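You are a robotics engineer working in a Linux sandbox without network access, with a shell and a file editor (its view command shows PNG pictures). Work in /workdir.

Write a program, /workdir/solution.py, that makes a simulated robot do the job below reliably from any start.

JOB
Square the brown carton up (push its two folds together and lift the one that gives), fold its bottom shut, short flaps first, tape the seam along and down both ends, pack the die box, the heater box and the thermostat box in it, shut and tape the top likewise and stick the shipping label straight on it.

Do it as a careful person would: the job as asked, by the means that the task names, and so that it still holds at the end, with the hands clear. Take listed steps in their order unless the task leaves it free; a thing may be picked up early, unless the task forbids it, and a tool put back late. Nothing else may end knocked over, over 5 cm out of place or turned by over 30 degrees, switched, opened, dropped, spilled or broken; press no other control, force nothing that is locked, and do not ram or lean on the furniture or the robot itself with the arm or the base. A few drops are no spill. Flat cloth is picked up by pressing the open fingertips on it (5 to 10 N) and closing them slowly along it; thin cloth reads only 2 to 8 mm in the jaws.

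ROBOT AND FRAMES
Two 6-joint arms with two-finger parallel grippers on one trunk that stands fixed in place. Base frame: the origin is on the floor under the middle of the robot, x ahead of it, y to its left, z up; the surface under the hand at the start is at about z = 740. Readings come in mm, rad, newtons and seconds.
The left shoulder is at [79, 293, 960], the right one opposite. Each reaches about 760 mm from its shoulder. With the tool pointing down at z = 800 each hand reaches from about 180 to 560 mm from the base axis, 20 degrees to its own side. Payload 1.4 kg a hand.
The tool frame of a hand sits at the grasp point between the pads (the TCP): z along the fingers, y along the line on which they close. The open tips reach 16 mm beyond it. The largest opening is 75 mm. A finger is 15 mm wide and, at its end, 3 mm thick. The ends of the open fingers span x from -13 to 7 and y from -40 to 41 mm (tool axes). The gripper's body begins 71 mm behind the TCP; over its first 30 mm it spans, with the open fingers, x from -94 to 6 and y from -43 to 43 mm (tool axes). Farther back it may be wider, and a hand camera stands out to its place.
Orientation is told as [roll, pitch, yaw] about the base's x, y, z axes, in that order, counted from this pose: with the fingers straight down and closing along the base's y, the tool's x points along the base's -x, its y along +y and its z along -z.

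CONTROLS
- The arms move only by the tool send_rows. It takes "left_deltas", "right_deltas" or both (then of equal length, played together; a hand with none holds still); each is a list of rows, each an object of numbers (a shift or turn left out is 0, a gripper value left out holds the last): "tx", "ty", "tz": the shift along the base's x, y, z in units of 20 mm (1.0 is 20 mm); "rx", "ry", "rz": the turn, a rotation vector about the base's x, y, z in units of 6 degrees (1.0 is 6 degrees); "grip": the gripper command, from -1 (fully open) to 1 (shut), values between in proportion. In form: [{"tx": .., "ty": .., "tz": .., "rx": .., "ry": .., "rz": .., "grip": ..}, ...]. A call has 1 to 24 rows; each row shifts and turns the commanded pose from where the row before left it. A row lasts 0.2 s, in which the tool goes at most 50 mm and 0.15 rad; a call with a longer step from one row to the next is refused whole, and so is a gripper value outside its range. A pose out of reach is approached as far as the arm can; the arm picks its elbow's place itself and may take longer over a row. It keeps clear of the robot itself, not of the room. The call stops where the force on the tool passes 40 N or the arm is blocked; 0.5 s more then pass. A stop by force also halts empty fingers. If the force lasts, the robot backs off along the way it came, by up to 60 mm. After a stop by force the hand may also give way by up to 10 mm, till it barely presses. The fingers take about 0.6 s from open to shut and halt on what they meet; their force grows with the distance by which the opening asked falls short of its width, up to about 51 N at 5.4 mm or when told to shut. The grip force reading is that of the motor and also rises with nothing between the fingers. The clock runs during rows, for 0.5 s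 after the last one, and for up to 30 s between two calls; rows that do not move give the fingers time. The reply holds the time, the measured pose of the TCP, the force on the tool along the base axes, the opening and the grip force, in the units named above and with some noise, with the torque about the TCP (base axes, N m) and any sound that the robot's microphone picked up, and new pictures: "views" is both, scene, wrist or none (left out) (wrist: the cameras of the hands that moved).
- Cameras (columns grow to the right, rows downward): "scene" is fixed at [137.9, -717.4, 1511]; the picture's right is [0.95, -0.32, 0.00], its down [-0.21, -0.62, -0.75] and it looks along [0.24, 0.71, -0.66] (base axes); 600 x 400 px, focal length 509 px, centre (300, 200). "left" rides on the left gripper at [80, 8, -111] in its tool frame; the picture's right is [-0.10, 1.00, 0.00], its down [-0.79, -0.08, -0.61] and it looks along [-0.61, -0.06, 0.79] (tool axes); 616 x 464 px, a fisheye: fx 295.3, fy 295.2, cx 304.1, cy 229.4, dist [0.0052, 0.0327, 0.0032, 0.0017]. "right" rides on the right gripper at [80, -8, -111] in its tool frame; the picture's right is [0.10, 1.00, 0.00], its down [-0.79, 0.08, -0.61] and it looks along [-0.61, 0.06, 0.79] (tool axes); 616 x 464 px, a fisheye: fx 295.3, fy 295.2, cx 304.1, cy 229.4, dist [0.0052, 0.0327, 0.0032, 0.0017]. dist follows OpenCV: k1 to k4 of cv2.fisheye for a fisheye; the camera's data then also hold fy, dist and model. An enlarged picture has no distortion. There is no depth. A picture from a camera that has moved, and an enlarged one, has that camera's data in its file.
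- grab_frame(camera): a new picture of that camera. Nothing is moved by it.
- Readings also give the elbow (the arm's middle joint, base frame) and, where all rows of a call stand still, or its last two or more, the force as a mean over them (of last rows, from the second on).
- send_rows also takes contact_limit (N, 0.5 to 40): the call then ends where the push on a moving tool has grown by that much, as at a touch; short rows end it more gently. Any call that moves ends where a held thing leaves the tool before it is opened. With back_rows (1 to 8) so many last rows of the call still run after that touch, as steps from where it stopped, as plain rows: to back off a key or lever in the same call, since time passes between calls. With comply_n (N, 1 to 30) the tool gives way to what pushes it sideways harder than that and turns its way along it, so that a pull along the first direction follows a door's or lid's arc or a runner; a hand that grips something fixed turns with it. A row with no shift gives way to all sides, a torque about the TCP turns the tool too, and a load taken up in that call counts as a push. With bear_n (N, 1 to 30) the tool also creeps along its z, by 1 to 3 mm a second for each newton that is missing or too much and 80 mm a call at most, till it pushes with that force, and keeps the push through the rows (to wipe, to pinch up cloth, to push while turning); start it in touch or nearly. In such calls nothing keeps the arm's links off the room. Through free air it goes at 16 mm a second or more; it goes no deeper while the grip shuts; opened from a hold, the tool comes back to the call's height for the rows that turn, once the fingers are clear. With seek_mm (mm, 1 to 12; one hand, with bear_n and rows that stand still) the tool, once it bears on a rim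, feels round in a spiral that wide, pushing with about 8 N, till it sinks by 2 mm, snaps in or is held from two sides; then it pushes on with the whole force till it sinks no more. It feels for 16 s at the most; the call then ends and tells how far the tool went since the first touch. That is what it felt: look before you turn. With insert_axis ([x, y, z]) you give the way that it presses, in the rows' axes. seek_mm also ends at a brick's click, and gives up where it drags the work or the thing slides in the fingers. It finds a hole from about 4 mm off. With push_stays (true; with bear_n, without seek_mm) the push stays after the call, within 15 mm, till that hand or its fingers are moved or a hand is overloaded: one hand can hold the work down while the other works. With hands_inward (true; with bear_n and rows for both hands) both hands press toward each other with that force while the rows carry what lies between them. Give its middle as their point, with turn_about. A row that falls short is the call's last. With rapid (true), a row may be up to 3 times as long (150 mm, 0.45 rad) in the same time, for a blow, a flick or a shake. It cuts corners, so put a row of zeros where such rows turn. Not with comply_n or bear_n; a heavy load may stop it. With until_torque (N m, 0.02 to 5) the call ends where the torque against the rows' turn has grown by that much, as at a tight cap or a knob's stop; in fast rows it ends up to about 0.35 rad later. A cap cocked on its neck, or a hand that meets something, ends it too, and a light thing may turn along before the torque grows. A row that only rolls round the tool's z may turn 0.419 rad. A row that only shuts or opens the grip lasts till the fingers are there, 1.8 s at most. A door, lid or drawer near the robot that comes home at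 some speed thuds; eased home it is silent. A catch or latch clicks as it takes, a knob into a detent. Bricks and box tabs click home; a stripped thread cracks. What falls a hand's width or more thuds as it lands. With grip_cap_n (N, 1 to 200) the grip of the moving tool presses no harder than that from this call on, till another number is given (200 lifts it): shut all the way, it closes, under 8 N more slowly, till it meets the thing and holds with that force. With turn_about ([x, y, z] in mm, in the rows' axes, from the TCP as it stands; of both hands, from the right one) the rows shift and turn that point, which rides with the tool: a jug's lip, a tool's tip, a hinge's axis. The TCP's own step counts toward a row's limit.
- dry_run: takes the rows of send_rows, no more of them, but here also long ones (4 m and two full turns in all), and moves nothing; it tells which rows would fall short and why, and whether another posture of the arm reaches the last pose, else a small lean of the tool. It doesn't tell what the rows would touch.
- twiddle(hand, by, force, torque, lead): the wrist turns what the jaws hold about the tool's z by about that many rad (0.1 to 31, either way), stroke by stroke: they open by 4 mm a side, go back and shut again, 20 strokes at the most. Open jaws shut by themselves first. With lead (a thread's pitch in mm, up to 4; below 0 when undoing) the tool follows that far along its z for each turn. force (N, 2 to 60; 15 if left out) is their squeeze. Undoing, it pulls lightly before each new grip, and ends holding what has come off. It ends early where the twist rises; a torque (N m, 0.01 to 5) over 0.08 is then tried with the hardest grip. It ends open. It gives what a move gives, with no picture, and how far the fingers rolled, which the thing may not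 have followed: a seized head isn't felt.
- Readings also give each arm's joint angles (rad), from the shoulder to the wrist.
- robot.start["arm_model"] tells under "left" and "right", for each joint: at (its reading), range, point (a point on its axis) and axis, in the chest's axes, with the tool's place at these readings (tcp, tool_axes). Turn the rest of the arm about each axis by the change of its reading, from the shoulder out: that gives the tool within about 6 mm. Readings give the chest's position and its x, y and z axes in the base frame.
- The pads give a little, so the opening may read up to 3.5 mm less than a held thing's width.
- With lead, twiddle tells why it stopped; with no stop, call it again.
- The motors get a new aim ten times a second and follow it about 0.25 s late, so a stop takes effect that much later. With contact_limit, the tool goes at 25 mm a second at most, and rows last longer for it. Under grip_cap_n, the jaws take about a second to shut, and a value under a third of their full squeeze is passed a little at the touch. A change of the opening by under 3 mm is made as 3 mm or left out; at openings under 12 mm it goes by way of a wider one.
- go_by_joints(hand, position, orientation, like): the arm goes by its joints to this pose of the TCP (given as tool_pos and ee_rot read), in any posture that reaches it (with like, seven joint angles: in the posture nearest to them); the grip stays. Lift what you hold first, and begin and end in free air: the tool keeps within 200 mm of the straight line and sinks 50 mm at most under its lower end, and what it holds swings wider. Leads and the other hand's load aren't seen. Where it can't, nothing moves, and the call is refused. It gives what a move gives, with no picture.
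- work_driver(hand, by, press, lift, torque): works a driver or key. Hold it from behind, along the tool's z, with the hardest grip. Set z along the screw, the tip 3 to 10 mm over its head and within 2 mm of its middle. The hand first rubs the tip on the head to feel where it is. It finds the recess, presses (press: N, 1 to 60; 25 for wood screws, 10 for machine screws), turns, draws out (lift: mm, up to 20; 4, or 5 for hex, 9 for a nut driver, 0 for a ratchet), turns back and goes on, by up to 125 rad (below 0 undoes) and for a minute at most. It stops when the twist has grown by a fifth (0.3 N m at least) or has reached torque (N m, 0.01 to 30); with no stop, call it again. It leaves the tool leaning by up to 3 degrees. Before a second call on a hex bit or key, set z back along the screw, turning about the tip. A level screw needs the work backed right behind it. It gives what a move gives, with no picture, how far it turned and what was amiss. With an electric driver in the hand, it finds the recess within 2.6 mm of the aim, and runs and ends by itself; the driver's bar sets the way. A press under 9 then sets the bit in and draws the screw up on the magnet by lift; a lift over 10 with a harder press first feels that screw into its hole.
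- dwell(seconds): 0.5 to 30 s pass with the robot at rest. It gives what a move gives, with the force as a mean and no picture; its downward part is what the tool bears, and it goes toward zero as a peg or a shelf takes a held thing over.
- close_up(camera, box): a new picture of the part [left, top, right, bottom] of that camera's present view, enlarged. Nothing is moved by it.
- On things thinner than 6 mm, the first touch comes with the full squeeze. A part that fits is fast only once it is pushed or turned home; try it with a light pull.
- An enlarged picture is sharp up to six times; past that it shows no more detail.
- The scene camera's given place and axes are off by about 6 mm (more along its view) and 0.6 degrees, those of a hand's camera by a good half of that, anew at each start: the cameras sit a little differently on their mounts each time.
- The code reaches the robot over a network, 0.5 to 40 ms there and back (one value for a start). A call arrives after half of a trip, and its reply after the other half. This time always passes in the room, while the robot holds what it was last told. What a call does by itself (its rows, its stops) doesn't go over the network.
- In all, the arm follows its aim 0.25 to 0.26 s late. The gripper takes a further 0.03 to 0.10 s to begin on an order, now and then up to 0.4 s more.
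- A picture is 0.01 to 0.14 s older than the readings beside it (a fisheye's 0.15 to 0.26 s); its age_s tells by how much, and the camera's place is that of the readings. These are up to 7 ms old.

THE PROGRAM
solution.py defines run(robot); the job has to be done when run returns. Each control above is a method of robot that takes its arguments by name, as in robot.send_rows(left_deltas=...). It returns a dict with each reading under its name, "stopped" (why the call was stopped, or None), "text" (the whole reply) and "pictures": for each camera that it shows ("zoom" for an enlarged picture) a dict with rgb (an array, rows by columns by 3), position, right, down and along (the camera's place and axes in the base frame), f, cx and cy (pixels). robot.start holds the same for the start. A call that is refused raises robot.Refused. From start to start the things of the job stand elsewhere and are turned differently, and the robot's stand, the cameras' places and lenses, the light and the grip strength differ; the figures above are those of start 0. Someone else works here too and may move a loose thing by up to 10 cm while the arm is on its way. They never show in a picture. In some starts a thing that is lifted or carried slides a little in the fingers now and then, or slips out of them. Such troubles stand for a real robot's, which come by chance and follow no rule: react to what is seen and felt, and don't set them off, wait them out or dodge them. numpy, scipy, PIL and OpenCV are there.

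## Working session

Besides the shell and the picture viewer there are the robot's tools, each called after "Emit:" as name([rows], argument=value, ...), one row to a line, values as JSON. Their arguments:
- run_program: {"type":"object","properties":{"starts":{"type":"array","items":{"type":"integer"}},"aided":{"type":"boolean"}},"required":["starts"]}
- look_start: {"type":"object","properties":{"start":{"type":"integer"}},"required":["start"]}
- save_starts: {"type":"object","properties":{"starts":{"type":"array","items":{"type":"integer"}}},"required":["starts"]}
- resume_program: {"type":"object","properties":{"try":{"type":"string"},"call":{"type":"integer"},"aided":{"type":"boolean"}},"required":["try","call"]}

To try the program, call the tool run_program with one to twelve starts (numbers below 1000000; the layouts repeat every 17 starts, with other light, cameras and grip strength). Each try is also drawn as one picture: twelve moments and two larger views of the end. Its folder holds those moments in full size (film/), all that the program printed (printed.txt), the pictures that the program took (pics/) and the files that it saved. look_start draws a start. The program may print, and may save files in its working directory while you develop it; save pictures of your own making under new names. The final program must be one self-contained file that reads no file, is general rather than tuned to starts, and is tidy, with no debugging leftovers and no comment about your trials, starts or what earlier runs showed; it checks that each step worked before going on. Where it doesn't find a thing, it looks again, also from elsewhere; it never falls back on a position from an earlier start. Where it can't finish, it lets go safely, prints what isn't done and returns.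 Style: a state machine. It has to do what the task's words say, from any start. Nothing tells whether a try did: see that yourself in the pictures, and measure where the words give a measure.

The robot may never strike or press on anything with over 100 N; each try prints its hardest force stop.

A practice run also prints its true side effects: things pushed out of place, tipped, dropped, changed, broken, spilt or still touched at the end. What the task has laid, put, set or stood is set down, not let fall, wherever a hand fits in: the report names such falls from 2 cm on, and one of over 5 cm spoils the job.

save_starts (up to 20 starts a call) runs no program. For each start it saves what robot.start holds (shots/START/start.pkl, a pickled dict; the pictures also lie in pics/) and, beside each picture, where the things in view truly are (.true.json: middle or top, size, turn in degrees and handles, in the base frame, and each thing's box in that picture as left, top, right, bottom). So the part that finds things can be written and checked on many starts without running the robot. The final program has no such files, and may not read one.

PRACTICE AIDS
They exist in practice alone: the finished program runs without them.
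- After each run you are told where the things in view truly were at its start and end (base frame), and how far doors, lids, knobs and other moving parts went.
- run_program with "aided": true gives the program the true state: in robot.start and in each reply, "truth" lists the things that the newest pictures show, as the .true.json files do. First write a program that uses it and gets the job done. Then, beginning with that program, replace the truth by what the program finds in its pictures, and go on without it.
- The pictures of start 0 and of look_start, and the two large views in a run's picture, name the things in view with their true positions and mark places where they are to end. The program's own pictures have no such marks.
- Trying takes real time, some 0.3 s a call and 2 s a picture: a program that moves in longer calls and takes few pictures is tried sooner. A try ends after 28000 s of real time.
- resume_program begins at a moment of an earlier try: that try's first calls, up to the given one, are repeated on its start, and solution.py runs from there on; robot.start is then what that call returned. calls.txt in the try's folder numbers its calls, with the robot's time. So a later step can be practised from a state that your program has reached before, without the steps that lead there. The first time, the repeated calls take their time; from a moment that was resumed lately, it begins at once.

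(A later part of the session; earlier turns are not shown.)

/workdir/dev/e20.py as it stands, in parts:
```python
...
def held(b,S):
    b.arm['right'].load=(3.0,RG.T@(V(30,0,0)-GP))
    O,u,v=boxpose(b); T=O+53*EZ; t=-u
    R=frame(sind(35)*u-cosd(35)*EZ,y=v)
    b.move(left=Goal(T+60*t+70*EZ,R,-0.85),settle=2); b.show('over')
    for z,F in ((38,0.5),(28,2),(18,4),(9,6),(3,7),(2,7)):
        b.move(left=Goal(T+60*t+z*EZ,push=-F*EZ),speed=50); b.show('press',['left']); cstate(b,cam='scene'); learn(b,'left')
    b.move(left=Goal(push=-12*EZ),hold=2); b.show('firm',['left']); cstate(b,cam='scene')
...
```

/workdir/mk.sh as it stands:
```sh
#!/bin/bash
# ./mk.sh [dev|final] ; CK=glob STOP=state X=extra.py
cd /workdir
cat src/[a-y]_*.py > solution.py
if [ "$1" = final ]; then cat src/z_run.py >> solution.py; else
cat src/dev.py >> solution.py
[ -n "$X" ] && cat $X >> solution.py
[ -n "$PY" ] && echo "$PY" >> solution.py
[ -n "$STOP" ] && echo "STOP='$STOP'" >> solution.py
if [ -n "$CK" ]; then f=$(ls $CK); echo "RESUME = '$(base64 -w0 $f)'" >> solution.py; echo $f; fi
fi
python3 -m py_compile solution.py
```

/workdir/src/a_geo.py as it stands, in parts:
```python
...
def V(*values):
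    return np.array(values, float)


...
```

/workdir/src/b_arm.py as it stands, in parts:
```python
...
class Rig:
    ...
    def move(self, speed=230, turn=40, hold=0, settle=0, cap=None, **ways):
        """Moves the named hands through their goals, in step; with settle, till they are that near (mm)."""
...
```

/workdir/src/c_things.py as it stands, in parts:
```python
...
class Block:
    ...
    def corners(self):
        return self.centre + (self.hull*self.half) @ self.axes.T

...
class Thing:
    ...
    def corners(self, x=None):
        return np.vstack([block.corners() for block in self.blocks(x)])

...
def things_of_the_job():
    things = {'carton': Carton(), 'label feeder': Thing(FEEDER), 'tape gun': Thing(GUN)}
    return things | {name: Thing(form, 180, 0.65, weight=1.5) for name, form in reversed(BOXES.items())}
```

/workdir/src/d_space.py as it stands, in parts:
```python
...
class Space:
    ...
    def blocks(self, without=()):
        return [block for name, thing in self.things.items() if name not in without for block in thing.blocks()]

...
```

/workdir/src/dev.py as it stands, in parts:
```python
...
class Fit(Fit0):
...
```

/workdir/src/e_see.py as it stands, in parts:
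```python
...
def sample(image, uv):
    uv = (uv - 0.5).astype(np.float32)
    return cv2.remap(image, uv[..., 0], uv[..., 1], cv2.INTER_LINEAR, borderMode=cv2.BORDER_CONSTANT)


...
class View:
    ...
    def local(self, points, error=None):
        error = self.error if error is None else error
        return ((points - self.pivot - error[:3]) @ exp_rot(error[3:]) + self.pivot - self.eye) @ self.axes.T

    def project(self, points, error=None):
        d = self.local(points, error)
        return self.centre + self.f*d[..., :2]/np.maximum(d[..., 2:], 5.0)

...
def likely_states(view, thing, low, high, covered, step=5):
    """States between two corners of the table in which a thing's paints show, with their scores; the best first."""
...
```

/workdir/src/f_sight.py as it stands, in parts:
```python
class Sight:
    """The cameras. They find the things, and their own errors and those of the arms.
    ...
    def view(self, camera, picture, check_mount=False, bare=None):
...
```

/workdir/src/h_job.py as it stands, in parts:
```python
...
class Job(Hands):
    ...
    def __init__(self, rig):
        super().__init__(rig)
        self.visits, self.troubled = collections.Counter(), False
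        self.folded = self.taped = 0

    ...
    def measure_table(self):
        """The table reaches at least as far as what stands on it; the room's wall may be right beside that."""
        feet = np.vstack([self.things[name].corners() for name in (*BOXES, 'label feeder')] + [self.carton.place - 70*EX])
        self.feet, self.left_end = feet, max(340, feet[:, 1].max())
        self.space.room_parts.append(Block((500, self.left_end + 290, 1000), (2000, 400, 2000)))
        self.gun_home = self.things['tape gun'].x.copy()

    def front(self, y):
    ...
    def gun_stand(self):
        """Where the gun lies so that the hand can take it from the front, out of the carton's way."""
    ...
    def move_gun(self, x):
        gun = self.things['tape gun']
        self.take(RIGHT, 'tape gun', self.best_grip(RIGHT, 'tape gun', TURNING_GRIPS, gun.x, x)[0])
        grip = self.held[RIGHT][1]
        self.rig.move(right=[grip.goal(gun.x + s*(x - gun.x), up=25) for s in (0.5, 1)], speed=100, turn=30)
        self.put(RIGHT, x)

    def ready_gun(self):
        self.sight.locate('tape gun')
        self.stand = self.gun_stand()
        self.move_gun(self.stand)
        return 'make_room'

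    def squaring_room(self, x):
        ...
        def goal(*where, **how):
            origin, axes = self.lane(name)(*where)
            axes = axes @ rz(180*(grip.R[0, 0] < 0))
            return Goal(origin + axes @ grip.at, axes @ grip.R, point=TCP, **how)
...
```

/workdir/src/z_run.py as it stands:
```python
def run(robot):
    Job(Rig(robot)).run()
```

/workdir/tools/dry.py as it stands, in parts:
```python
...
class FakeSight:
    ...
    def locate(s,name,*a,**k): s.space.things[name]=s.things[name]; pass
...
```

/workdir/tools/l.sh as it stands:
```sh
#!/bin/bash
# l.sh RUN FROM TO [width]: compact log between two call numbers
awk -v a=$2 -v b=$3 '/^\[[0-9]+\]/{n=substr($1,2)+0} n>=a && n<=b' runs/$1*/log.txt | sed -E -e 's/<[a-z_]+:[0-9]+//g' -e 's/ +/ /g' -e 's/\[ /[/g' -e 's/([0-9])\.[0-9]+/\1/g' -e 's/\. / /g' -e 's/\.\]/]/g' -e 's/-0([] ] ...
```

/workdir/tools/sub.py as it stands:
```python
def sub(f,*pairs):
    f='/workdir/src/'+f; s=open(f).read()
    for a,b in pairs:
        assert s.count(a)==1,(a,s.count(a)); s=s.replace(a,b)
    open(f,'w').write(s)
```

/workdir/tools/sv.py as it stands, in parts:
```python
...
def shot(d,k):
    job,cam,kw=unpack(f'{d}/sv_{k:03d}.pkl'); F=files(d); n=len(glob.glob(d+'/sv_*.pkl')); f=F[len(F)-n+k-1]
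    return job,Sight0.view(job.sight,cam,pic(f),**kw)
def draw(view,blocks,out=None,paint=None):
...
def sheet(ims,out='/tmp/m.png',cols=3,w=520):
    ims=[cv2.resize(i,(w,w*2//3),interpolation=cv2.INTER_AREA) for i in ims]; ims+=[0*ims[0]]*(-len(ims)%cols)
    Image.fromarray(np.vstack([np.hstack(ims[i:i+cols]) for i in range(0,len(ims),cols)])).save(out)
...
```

```bash
cd /workdir && grep -E "^===|TEXT|SHOWS|HOLD" runs/074_start7/log.txt | tr '\n' ';' | cut -c1-1200; echo; n=$(grep "=== stick_label" runs/074_start7/log.txt | awk '{print $4}'); tools/l.sh 074 $n 720 150 | grep -v "pic#" | grep -v clamp
```

```text
=== tape_end call 551 t904;   HOLD tape gun [ 3.9  0.  -0.1][-0.  -0.3 -0. ] m0.85 s0.54 n22 true y-49.0 t90 | [ 4.1 -0.1  5.5] y-54 t88 | [ 2.9 -2.2  2.3] y-53 t89;[604] TEXT ['heard: rip, snap, rip'];[605] TEXT ['heard: rip'];[606] TEXT ['heard: rip'];[608] TEXT ['heard: rip'];[609] TEXT ['heard: rip'];[611] TEXT ['heard: rip'];[612] TEXT ['heard: rip'];[613] TEXT ['heard: rip'];[614] TEXT ['heard: snap'];=== check_tape call 624 t1017;   SHOWS 1.0;=== stick_label call 626 t1019;=== return_gun call 697 t1091;=== return_gun call 716 t1118;

 LOCATE carton x=[395 -127 -227 90 0 0 0 0] err=[-2 0 0 ]
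 SHOWS 1
=== stick_label call 626 t1019
 LOCATE carton x=[395 -127 -227 90 0 0 0 0] err=[-1 0 0 ]
 RECHECK carton x=[397 -129 -227 92 0 0 0 0] err=[0 -1 0] m0 s0 n233
 LOCATE carton x=[391 -125 -270 92 0 0 0 0] err=[-2 0 0]
[641] t1042 make_way:691 | r [490 -467 984] e[-2 -2 -4] r1 F[-2 2 0] g0
[643] t1045 make_way:691 | l [478 122 1167] e[-3 0 1] r0 F[0 -1 -3] g0
 LOCATE label feeder x=[490 196 -115] err=[-3 0 0]
[646] t1049 stick_label:1896 | l [404 233 812] e[-1 -1 -2] r1 F[0 0 2] g26
 RECHECK label feeder x=[490 196 -115] err=[-3 0 0] m0 s0 n227
[651] t1052 stick_label:1898 | l [420 228 815] e[0 0 0] r1 F[0 0 1] g26
[652] t1052 stick_label:1898 | l [420 228 815] e[0 0 0] r1 F[0 0 1] g26
[654] t1053 stick_label:1899 | l [447 216 815] e[0 0 0] r0 F[-2 0 2] g26
[656] t1055 stick_label:1900 | l [454 214 829] e[7 -1 13] r3 F[-5 4 5] g0
[658] t1059 stick_label:1901 | l [446 214 945] e[0 0 0] r1 F[0 0 -2] g0
[660] t1062 stick_label:1904 | l [368 -110 955] e[3 2 2] r0 F[-3 2 0] g0
 RECHECK carton x=[391 -125 -270 91 0 0 0 0] err=[-2 0 0] m0 s0 n340
[665] t1064 stick_label:1907 | l [368 -113 940] e[2 0 2] r1 F[0 0 1] g0
[667] t1065 stick_label:1907 | l [364 -112 937] e[0 0 0] r0 F[0 1 1] g0
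[668] t1065 stick_label:1907 | l [364 -112 937] e[0 0 0] r0 F[0 1 1] g0
[670] t1069 stick_label:1908 | l [365 -84 865] e[0 0 2] r0 F[0 -1 1] g0
[672] t1072 stick_label:1916 | r [365 -161 905] e[0 0 0] r1 F[-3 0 0] g0
[674] t1073 dab:1914 | r [363 -161 864] e[-1 0 -1] r1 F[1 0 2] g0
[676] t1075 dab:1915 | r [366 -164 845] e[0 -2 0] r1 F[-1 -1 12] g0
[678] t1076 stick_label:1918 | l [364 -83 862] e[0 0 -1 ] r0 F[0 -1 1] g22
[680] t1080 stick_label:1919 | l [364 -32 855] e[0 0 -4] r1 F[2 -2 -2] g22
[682] t1082 stick_label:1920 | l [363 29 925] e[-1 1 -4] r1 F[0 -1 -2] g22
[684] t1083 stick_label:1924 | r [368 -164 867] e[2 -2 2] r1 F[0 -1 -2] g0
[686] t1084 dab:1914 | r [367 -126 865] e[2 0 0] r1 F[-3 -1 0] g0
[688] t1086 dab:1915 | r [363 -128 845] e[-2 -2 0] r1 F[0 -3 12] g0
[690] t1087 stick_label:1924 | r [366 -126 866] e[0 0 0] r1 F[1 -1 -1] g0
[692] t1088 dab:1914 | r [365 -84 863] e[0 0 -1] r0 F[-3 -1 0] g0
[694] t1090 dab:1915 | r [363 -87 845] e[-2 -2 0] r1 F[0 -2 13] g0
[696] t1091 stick_label:1924 | r [366 -86 866] e[1 0 0] r1 F[0 0 -2] g0
=== return_gun call 697 t1091
[698] t1094 make_way:691 | l [375 274 1227] e[-4 -2 2] r1 F[1 -1 -2] g22
 LOCATE tape gun x=[424 -532 46] err=[-2 0 0]
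[700] t1099 grasp:1373<return_gu | r [386 -592 821] e[-5 0 2] r1 F[-3 2 0] g52
 RECHECK tape gun x=[420 -536 48] err=[-5 -4 0] m0 s0 n104
[703] t1101 grasp:1375<return_gu | r [392 -597 792] e[1 0 -3] r0 F[2 -2 -1] g52
[704] t1102 grasp:1375<return_gu | r [389 -596 792] e[-1 1 -2] r1 F[2 -1 -1] g52
[705] t1103 grasp:1375<return_gu | r [389 -596 792] e[-1 0 -2] r0 F[1 -1 -1] g52
[706] t1104 grasp:1376<return_gu | r [396 -598 769] e[3 -2 3] r1 F[0 0 1] g52
[707] t1107 grasp:1377<return_gu | r [397 -596 752] e[3 -2 3] r1 F[-2 0 6] g22
[708] t1108 take:1391 | r [392 -593 786] e[-1 1 -7] r1 F[0 0 -6] g22
[709] t1110 move_gun:1564 | r [327 -536 794] e[-1 -2 0] r1 F[1 -3 -6] g22
[710] t1111 put:1430 | r [326 -528 778] e[-3 5 -2] r1 F[0 -1 -6] g22
[712] t1113 put:1431 | r [329 -534 791] e[0 0 2] r0 F[-1 0 -2] g22
[713] t1114 lower:1413<return_gun | r [328 -534 777] e[0 0 0] r0 F[0 0 -3] g22
[714] t1115 lower:1413<return_gun | r [331 -536 769] e[2 -2 2] r1 F[0 -1 0] g22
[715] t1117 let_go:1424 | r [334 -536 753] e[4 -3 2] r1 F[0 0 2] g52
[716] t1118 leave:1439<return_gun | r [325 -536 840] e[2 -1 1] r1 F[0 0 -2] g52
=== return_gun call 716 t1118
[718] t1120 make_way:691 | r [240 -677 887] e[1 0 1 ] r1 F[-1 0 -1] g52
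 LOCATE tape gun x=[391 -501 13] err=[-1 0 0]
```

View /workdir/runs/074_start7/film.png

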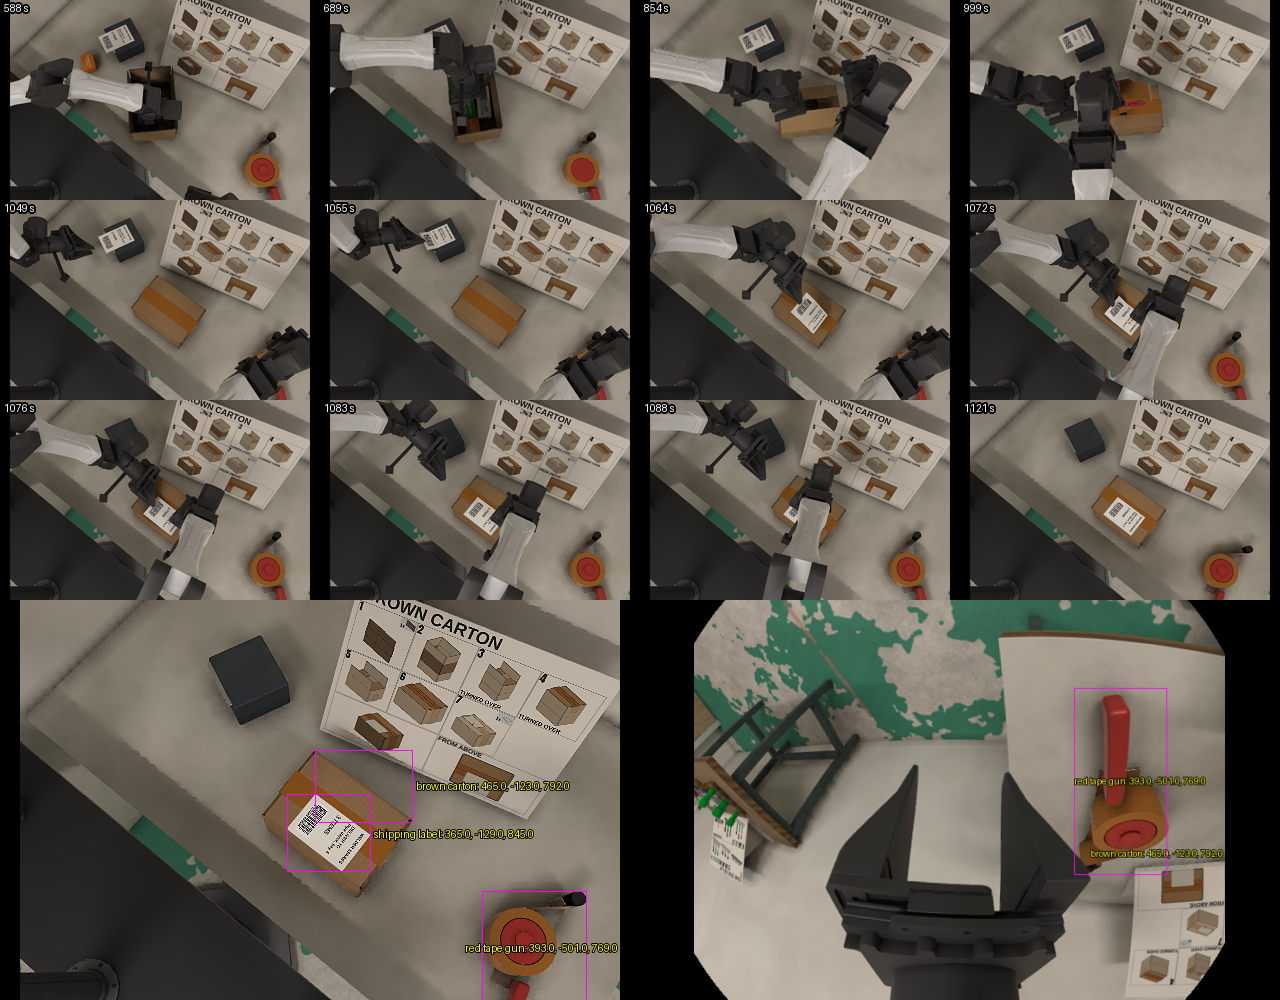

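```bash
cd /workdir && mkdir -p bak && tar czf bak/src_074.tgz src tools; cat src/e_see.py
```

```text
# ---------------------------------------------------------------- seeing

def ramp(value, low, high):
    return np.clip((value - low)/(high - low), 0, 1)


def disc(radius):
    return cv2.getStructuringElement(cv2.MORPH_ELLIPSE, (2*max(1, round(radius)) + 1,)*2)


def sample(image, uv):
    uv = (uv - 0.5).astype(np.float32)
    return cv2.remap(image, uv[..., 0], uv[..., 1], cv2.INTER_LINEAR, borderMode=cv2.BORDER_CONSTANT)


def fill(image, uv, value):
    cv2.fillConvexPoly(image, cv2.convexHull(np.round(np.clip(uv - 0.5, -3e3, 3e3)*8).astype(np.int32)), value, shift=3)


def white_of(picture):
    """The colour of the pale room in a wide picture."""
    rgb = cv2.blur(picture['rgb'], (5, 5))[::4, ::4].reshape(-1, 3).astype(float)
    rgb = rgb[(rgb.sum(1) > 250) & (rgb.max(1) < 250) & (np.ptp(rgb, axis=1) < 0.25*rgb.max(1))]
    return np.median(rgb/rgb.mean(1, keepdims=True), 0)*np.median(rgb.mean(1))


class View:
    """A picture without distortion. Its camera truly sits off its given place by error: a shift, and a turn about pivot."""
    CHROMA = {'card': (0.19, 0.21, 0.3, 0.7), 'orange': (0.41, 0.35, 0.58, 0.8), 'red': (0.62, 0.02, 0.3, 0.7),
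              'hub': (0.62, 0.02, 0.3, 0.7), 'green': (-0.72, 0.47, 0.25, 0.65)}

    def __init__(self, picture, white, unknowns):
        self.eye = self.pivot = V(*picture['position'])
        self.error, self.doubt, self.gain = np.zeros(6), np.zeros(6), np.zeros((6, unknowns))
        self.axes = np.array([picture['right'], picture['down'], picture['along']], float)
        self.f, self.centre = picture['f'], V(picture['cx'], picture['cy'])
        rgb = picture['rgb']
        if picture.get('model') == 'fisheye':
            lens = np.array([[picture['f'], 0, picture['cx'] - 0.5], [0, picture['fy'], picture['cy'] - 0.5], [0, 0, 1]])
            self.f, self.centre = 260.0, V(400, 260)
            plain = np.array([[self.f, 0, 399.5], [0, self.f, 259.5], [0, 0, 1]])
            maps = cv2.fisheye.initUndistortRectifyMap(lens, V(*picture['dist']), np.eye(3), plain, (800, 520), cv2.CV_32FC1)
            rgb = cv2.remap(rgb, *maps, cv2.INTER_LINEAR)
        self.rgb = cv2.GaussianBlur(rgb.astype(np.float32), (0, 0), 0.8)/white.astype(np.float32)
        self.grey, self.maps = self.rgb.mean(2), {}
        top = self.rgb.max(2) + 0.03
        self.chroma = np.dstack([self.rgb[..., 0] - self.rgb[..., 1], self.rgb[..., 1] - self.rgb[..., 2]])/top[..., None]
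        robot = (self.grey < 0.5) & (np.abs(cv2.blur(self.chroma, (5, 5))).sum(2) < 0.25) | (top < 0.2)
        self.shown = 1 - cv2.dilate(cv2.morphologyEx(robot.astype(np.float32), cv2.MORPH_OPEN, disc(4)), disc(2))
        self.whole = cv2.erode((self.grey > 0.005).astype(np.float32), disc(3))

    def paint(self, name):
        """How much each pixel looks like this paint, from 0 to 1; pale is the brightness with the print taken out."""
        if name not in self.maps:
            if name in self.CHROMA:
                a, b, low, high = self.CHROMA[name]
                share, off = self.chroma @ V(a, b)/(a*a + b*b), np.abs(self.chroma @ V(-b, a))/(a*a + b*b)
                image = ramp(share, low, high)*ramp(off/np.maximum(share, 0.5), 0.45, 0.25)
            elif name == 'dark':
                image = ramp(self.grey, 0.62, 0.42)*ramp(np.abs(self.chroma).sum(2), 0.4, 0.3)
            elif name == 'white':
                image = ramp(self.grey, 0.6, 0.95)
            elif name == 'pale':
                image = np.log(cv2.morphologyEx(self.grey, cv2.MORPH_CLOSE, disc(4)) + 0.05)/0.1
            else:
                colourless = cv2.erode((np.abs(cv2.blur(self.chroma, (5, 5))).sum(2) < 0.22).astype(np.float32), disc(3))
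                image = ramp(self.paint('pale') - np.log(self.grey + 0.05)/0.1, 0.8, 2.5)*colourless
            self.maps[name] = image.astype(np.float32)
        return self.maps[name]

    def visible(self, name):
        return self.shown*self.whole if name in self.CHROMA else self.whole

    def local(self, points, error=None):
        error = self.error if error is None else error
        return ((points - self.pivot - error[:3]) @ exp_rot(error[3:]) + self.pivot - self.eye) @ self.axes.T

    def project(self, points, error=None):
        d = self.local(points, error)
        return self.centre + self.f*d[..., :2]/np.maximum(d[..., 2:], 5.0)

    def hide(self, centres, radii):
        """Leaves out what lies behind these balls."""
        for (u, v), d, radius in zip(self.project(centres), self.local(centres), radii):
            if d[2] > 1.3*radius and max(abs(u), abs(v)) < 3000:
                cv2.circle(self.whole, (round(u), round(v)), round(self.f*radius*norm(d)/d[2]**2), 0, -1)

    def bare(self, blocks):
        """Marks the pixels that these blocks don't cover."""
        image = np.ones_like(self.whole)
        for block in blocks:
            if self.local(block.corners())[:, 2].min() > 15:
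                fill(image, self.project(block.corners()), 0)
        return image

    def chart(self, name, points, bare):
        """Whether a paint shows (0.5) or not (-0.5) at a grid of points; 0 where that can't be told."""
        uv = self.project(points)
        image = sample(self.paint(name), uv)
        if name == 'pale':
            image = ramp(image - cv2.GaussianBlur(image, (0, 0), 2.5), -0.3, 0.4)
        elif name == 'ink':
            image = ramp(cv2.GaussianBlur(image, (0, 0), 1.1), 0, 0.25)
        return np.minimum(image - 0.5, 0.5*sample(bare, uv))*sample(self.visible(name), uv)

    def outline(self, blocks):
        """Points on the edges that should show: corners between which each lies, the share of the way, its paint."""
        corners = [block.corners() for block in blocks]
        first = np.cumsum([0] + [len(c) for c in corners])
        uv, depth = self.project(np.vstack(corners)), self.local(np.vstack(corners))[:, 2]
        names = [block.paint != 'ink' and depth[first[k]:first[k + 1]].min() > 15 and block.paint for k, block in enumerate(blocks)]
        codes = np.zeros(self.grey.shape, np.float32)
        for k in np.argsort([-norm(c.max(0)*EZ + c.mean(0)*FLAT - self.eye) for c in corners]):
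            if names[k]:
                fill(codes, uv[first[k]:first[k + 1]], names.index(names[k]) + 1)
        found = []
        for k, name in enumerate(names):
            if not name:
                continue
            hull = first[k] + cv2.convexHull(uv[first[k]:first[k + 1]].astype(np.float32), returnPoints=False)[:, 0]
            for a, b in zip(hull, np.roll(hull, -1)):
                n = min(60, round(norm(uv[b] - uv[a])/7))
                found += [(a, b, (i + 0.5)/n, names.index(name)) for i in range(n)]
        if not found:
            return None
        a, b, share, paint = map(np.array, zip(*found))
        way = unit(uv[b] - uv[a])
        at, normal = uv[a] + share[:, None]*(uv[b] - uv[a]), way[:, ::-1]*V(1, -1)
        inner, outer = sample(codes, at[:, None] + V(-1.5, 3)[:, None]*normal[:, None]).T
        keep = (np.abs(inner - paint - 1) < 0.3) & (np.abs(outer - paint - 1) > 0.7) | (inner + outer == 0)
        return (a[keep], b[keep], share[keep], normal[keep], np.array(names, object)[paint[keep]]) if keep.any() else None

    def edges(self, at, normal, paints, reach):
        """How far along its normal each edge is seen, how clearly, and whether its place is in sight."""
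        steps = np.arange(-reach - 3, reach + 4)
        grid = at[:, None] + steps[:, None]*normal[:, None]
        step, sight = np.zeros((2, len(at), 2*reach + 1))
        for name in set(paints):
            rows = paints == name
            profile, shown = sample(self.paint(name), grid[rows]), sample(self.visible(name), grid[rows])
            windows = np.lib.stride_tricks.sliding_window_view
            change = windows(profile, 7, 1) @ V(0.25, 0.35, 0.4, 0, -0.4, -0.35, -0.25)
            sight[rows] = windows(shown, 7, 1).min(2)
            step[rows] = (np.tanh(change) if name == 'pale' else change)*(sight[rows] > 0.9)
        best = np.argmax(step*(1 - 0.5*(steps[3:-3]/reach)**2), 1).clip(1, 2*reach - 1)
        before, peak, after = (step[np.arange(len(at)), best + k] for k in (-1, 0, 1))
        offset = best - reach + np.clip(0.5*(after - before)/np.maximum(2*peak - before - after, 1e-3), -1, 1)
        return offset, ramp(peak, 0.25, 0.55), sight[:, reach] > 0.9


class Fit:
    """Adjusts the states of things, and the cameras' errors, till the things' edges lie on those seen.

    reach: how far (mm) an edge is sought in each round. match: the share of the edges in sight that lie right."""

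    def __init__(self, views, things, bias, spread, reach=(25, 15, 8, 5, 3, 3), starts=None, trust=1.0, guess=None):
        self.things, self.cuts = things, np.cumsum([len(thing.x) for thing in things])[:-1]
        start = np.concatenate(starts or [thing.x for thing in things])
        doubt = np.concatenate([thing.doubt for thing in things])/trust
        free, root = np.flatnonzero(doubt), np.linalg.cholesky(spread)
        size = len(free) + len(bias) + 6*len(views)
        to_state, to_bias = np.eye(len(start))[:, free]*doubt[free] @ np.eye(size)[:len(free)], root @ np.eye(size)[len(free):][:len(bias)]
        to_error = [view.gain @ to_bias + view.doubt[:, None]*np.eye(size)[size - 6*k - 6:][:6] for k, view in enumerate(views)]
        change = np.zeros(size) if guess is None else np.linalg.lstsq(to_bias, guess - bias, rcond=None)[0]
        for mm in reach:
            x = start + to_state @ change
            blocks, points = self.blocks(x), self.corners(x)
            varied = [self.corners(x + 0.2*np.eye(len(x))[j]) for j in free]
            H, g, tally = np.eye(size), -change, np.full(3, 1e-6)
            for view, gain in zip(views, to_error):
                view.error = view.gain @ bias + gain @ change
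                outline = view.outline(blocks)
                if outline is None:
                    continue
                a, b, share, normal, paints = outline

                def places(points, error=None):
                    uv = view.project(points, error)
                    return uv[a] + share[:, None]*(uv[b] - uv[a])
                at, scale = places(points), np.median(view.local(points[a])[:, 2])/view.f
                offset, clear, sight = view.edges(at, normal, paints, int(np.clip(mm/scale, 3, 45)))
                moved = [(places(other) - at)/0.2 for other in varied]
                moved += [(places(points, view.error + step) - at)/step.max() for step in np.diag([0.2]*3 + [1e-3]*3)]
                J, offset = dot(np.array(moved), normal).T @ np.vstack([to_state[free], gain])*scale, offset*scale
                worth, trial = clear*min(1.0, 7*scale/25)/(0.5 + 0.5*scale)**2, np.zeros(size)
                for tolerance in (0.6*mm, 0.3*mm + 0.3, 0.15*mm + 0.6):
                    weight = worth/(1 + ((offset - J @ trial)/tolerance)**2)
                    trial = np.linalg.solve(np.eye(size) + J.T*weight @ J, J.T @ (weight*offset))
                H, g = H + J.T*weight @ J, g + J.T @ (weight*offset)
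                tally += ((clear > 0.3) & (np.abs(offset) < 1.5 + scale) & sight).sum(), sight.sum(), len(sight)
            change = change + np.linalg.solve(H, g)
        left = np.linalg.inv(H)
        self.states, self.bias = np.split(start + to_state @ change, self.cuts), bias + to_bias @ change
        self.spread, self.doubt = to_bias @ left @ to_bias.T, np.sqrt(np.diag(to_state @ left @ to_state.T))
        self.matched, self.match, self.sight = tally[0], tally[0]/tally[1], tally[1]/tally[2]

    def blocks(self, x):
        return [block for thing, state in zip(self.things, np.split(x, self.cuts)) for block in thing.blocks(state)]

    def corners(self, x):
        return np.vstack([block.corners() for block in self.blocks(x)])


def marks_of(blocks):
    """For each paint of a shape: points that show it, and the corners of the blocks that have it."""
    blocks, groups = [block for block in blocks if block.paint and block.half[:2].max() > 20], []
    for paint in dict.fromkeys(block.paint for block in blocks):
        own, inside = [block for block in blocks if block.paint == paint], []
        for block in own:
            share = block.hull[::1 if block.hull is CORNERS else 3]*np.maximum(0, block.half - 3 - 0.05*block.half.max())
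            over = [other for other in blocks if other.paint not in (paint, 'ink') and other.centre[2] > block.centre[2]]
            inside += [p for p in block.centre + np.vstack([share, share*V(0.35, 0.8, 1), share*V(0.85, 0.2, 1)]) @ block.axes.T
                       if all(other.distance(p*FLAT + other.centre*EZ) > 0 for other in over)]
        groups.append((paint, np.array(inside)[::1 + len(inside)//100], np.vstack([block.corners() for block in own])))
    return groups


def round_about(corners, back):
    """Points just outside the outline of these corners, as seen from this direction."""
    rim = corners[cv2.convexHull((corners @ frame(back, y=EY)[:, :2]).astype(np.float32), returnPoints=False)[:, 0]]
    return np.vstack([a + np.linspace(0, 1, 2 + int(norm(b - a)/30))[:-1, None]*(b - a) + (5 + 0.06*norm(a*FLAT))*unit(cross(b - a, back))
                      for a, b in zip(rim, np.roll(rim, -1, 0))])


def likely_states(view, thing, low, high, covered, step=5):
    """States between two corners of the table in which a thing's paints show, with their scores; the best first."""
    x = thing.x*(np.arange(len(thing.x)) > 2)
    groups, charts, bare = marks_of(thing.blocks(x)), {}, view.bare(covered)
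    pad = int(1.06*np.linalg.norm(thing.corners(x)*FLAT, axis=1).max())//step + 3
    xs, ys = (np.arange(low[k]//step - pad, high[k]//step + pad + 1)*step for k in range(2))
    cells, size = grid(xs, ys, (0,)).reshape(len(xs), len(ys), 3), (len(xs) - 2*pad, len(ys) - 2*pad)
    aim = view.eye + view.axes[2]*(view.eye[2] - TABLE)/max(0.3, -view.axes[2, 2])
    back = unit(view.eye - on_table(np.clip(aim[:2], low + 150, high - 150)))

    def share(paint, points):
        total = np.zeros(size, np.float32)
        for i, j, z in np.round(points/V(step, step, 6)).astype(int) + (pad, pad, 0):
            if (paint, z) not in charts:
                charts[paint, z] = view.chart(paint, cells + 6*z*EZ, bare)
            total += charts[paint, z][i:i + size[0], j:j + size[1]]
        return total/len(points)

    def score(R):
        shares = [share(paint, inside @ R.T) for paint, inside, _ in groups]
        shares += [-share(paint, round_about(corners @ R.T, back)) for paint, _, corners in groups if paint != 'ink']
        return np.mean(shares, 0) + np.min(shares, 0)
    headings = thing.x[2] + np.arange(-thing.period/2, thing.period/2, 6 if pad > 25 else 12)
    scores, found = np.array([score(R) for R in turns(headings)]), []
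    for _ in range(4):
        k, i, j = np.unravel_index(np.argmax(scores), scores.shape)
        found.append((np.concatenate([[xs[pad + i], ys[pad + j], headings[k]], x[3:]]), float(scores[k, i, j])))
        scores[np.abs(wrap(headings - headings[k], thing.period)) < 25, max(0, i - 6):i + 7, max(0, j - 6):j + 7] = -1
    return found
```

```bash
cd /workdir && ls runs/064_start11/sv_* | wc -l; cat > /tmp/t.py <<'E'
exec(open('tools/sv.py').read())
d='runs/064_start11'; ims=[]
import pickle
class Up(Up):
    def find_class(s,m,n):
        if n=='Form': return Form
        return super().find_class(m,n)
for k in range(1,18):
    try: job,view=shot(d,k)
    except Exception as e: print(k,e); break
    t=things_of_the_job()['die box']; t.x=V(212,156,-121)
    uv=view.project(t.corners())
    if view.local(t.corners())[:,2].min()>20 and (uv.mean(0)>0).all() and (uv.mean(0)<view.grey.shape[::-1]).all():
        st=likely_states(view,t,*Sight.REGION,[])
        f=Fit([view],[t],job.sight.bias,job.sight.spread,(14,8,5,3,3),[V(212,156,-121)])
        print(k,st[0][0],round(st[0][1],2),f.states[0],round(f.match,2),round(f.sight,2))
        ims+=[draw(view,t.blocks(f.states[0])),draw(view,t.blocks(f.states[0]),paint='green')]
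sheet(ims[-8:],cols=4,w=480)
E
python3 /tmp/t.py
```

```text
85
1 [ 220.  200. -211.] 0.37 [ 225.2  157.7 -121.7] 1.0 0.35
3 [ 205.  115. -151.] 0.43 [ 208.1  131.5 -121.2] 0.82 0.39
8 [ 205.  165. -115.] 0.61 [ 205.   160.5 -121.5] 1.0 0.38
10 [ 215.  150. -139.] 0.49 [ 209.5  152.2 -122. ] 1.0 0.37
11 [ 225.  180. -115.] 0.53 [ 209.   159.8 -121. ] 1.0 0.39
17 [ 195.  180. -151.] 0.49 [ 204.7  165.4 -120.2] 1.0 0.65
```

View /tmp/m.png

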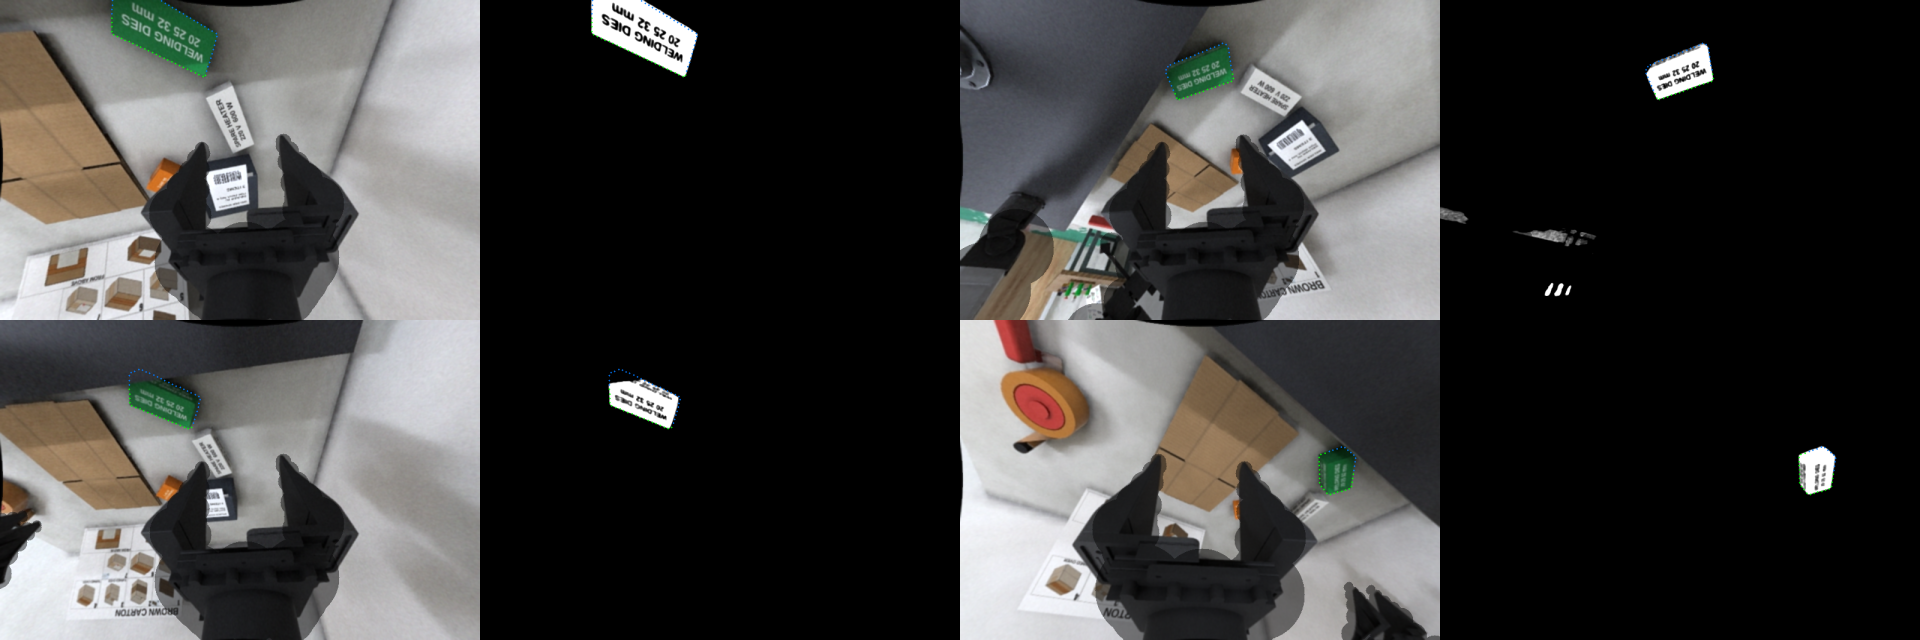

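```bash
cd /workdir && cat > /tmp/p.py <<'E'
exec(open('tools/sub.py').read())
sub('e_see.py',
('''        """How far along its normal each edge is seen, how clearly, and whether its place is in sight."""''',
'''        """How far along its normal each edge is seen, how clearly, and whether its place is in sight.

        An edge against something dark may be that of the robot; it counts only where it lies just right."""'''),
('''            sight[rows] = windows(shown, 7, 1).min(2)
''','''            right = (change > 0.35) & (np.abs(steps[3:-3]) < 2) & (sample(self.whole, at[rows, None]) > 0.9)
            sight[rows] = np.maximum(windows(shown, 7, 1).min(2), right.any(1, keepdims=True)*(np.abs(steps[3:-3]) < 3))
'''))
E
cp src/e_see.py /tmp/e_see_old.py; python3 /tmp/p.py; python3 /tmp/t.py
```

```text
1 [ 220.  200. -211.] 0.37 [ 225.2  157.5 -121.1] 1.0 0.42
3 [ 205.  115. -151.] 0.43 [ 207.6  132.5 -122.5] 0.74 0.47
8 [ 205.  165. -115.] 0.61 [ 205.2  161.5 -121.2] 1.0 0.74
10 [ 215.  150. -139.] 0.49 [ 209.5  152.4 -122.1] 1.0 0.85
11 [ 225.  180. -115.] 0.53 [ 209.   158.1 -121.1] 1.0 0.8
17 [ 195.  180. -151.] 0.49 [ 204.4  164.2 -120.2] 1.0 1.0
```

```bash
cd /workdir && cat > /tmp/p.py <<'E'
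exec(open('tools/sub.py').read())
sub('h_job.py',
("""        self.gun_home = self.things['tape gun'].x.copy()
""",""),
("""        self.sight.locate('tape gun')
        self.stand = self.gun_stand()
        self.move_gun(self.stand)
""","""        self.sight.locate('tape gun')
        if not self.gun_moved:
            self.gun_home = self.things['tape gun'].x.copy()
        self.move_gun(self.gun_stand())
"""),
("""        grip = self.held[RIGHT][1]
        self.rig.move(right=[grip.goal(gun.x + s*""","""        grip, self.gun_moved = self.held[RIGHT][1], True
        self.rig.move(right=[grip.goal(gun.x + s*"""),
("self.visits, self.troubled = collections.Counter(), False","self.visits, self.troubled, self.gun_moved = collections.Counter(), False, False"))
E
python3 /tmp/p.py; PY="MAXT=3; SNAP=('roll_carton',)" ./mk.sh
```

```text
(no output)
```

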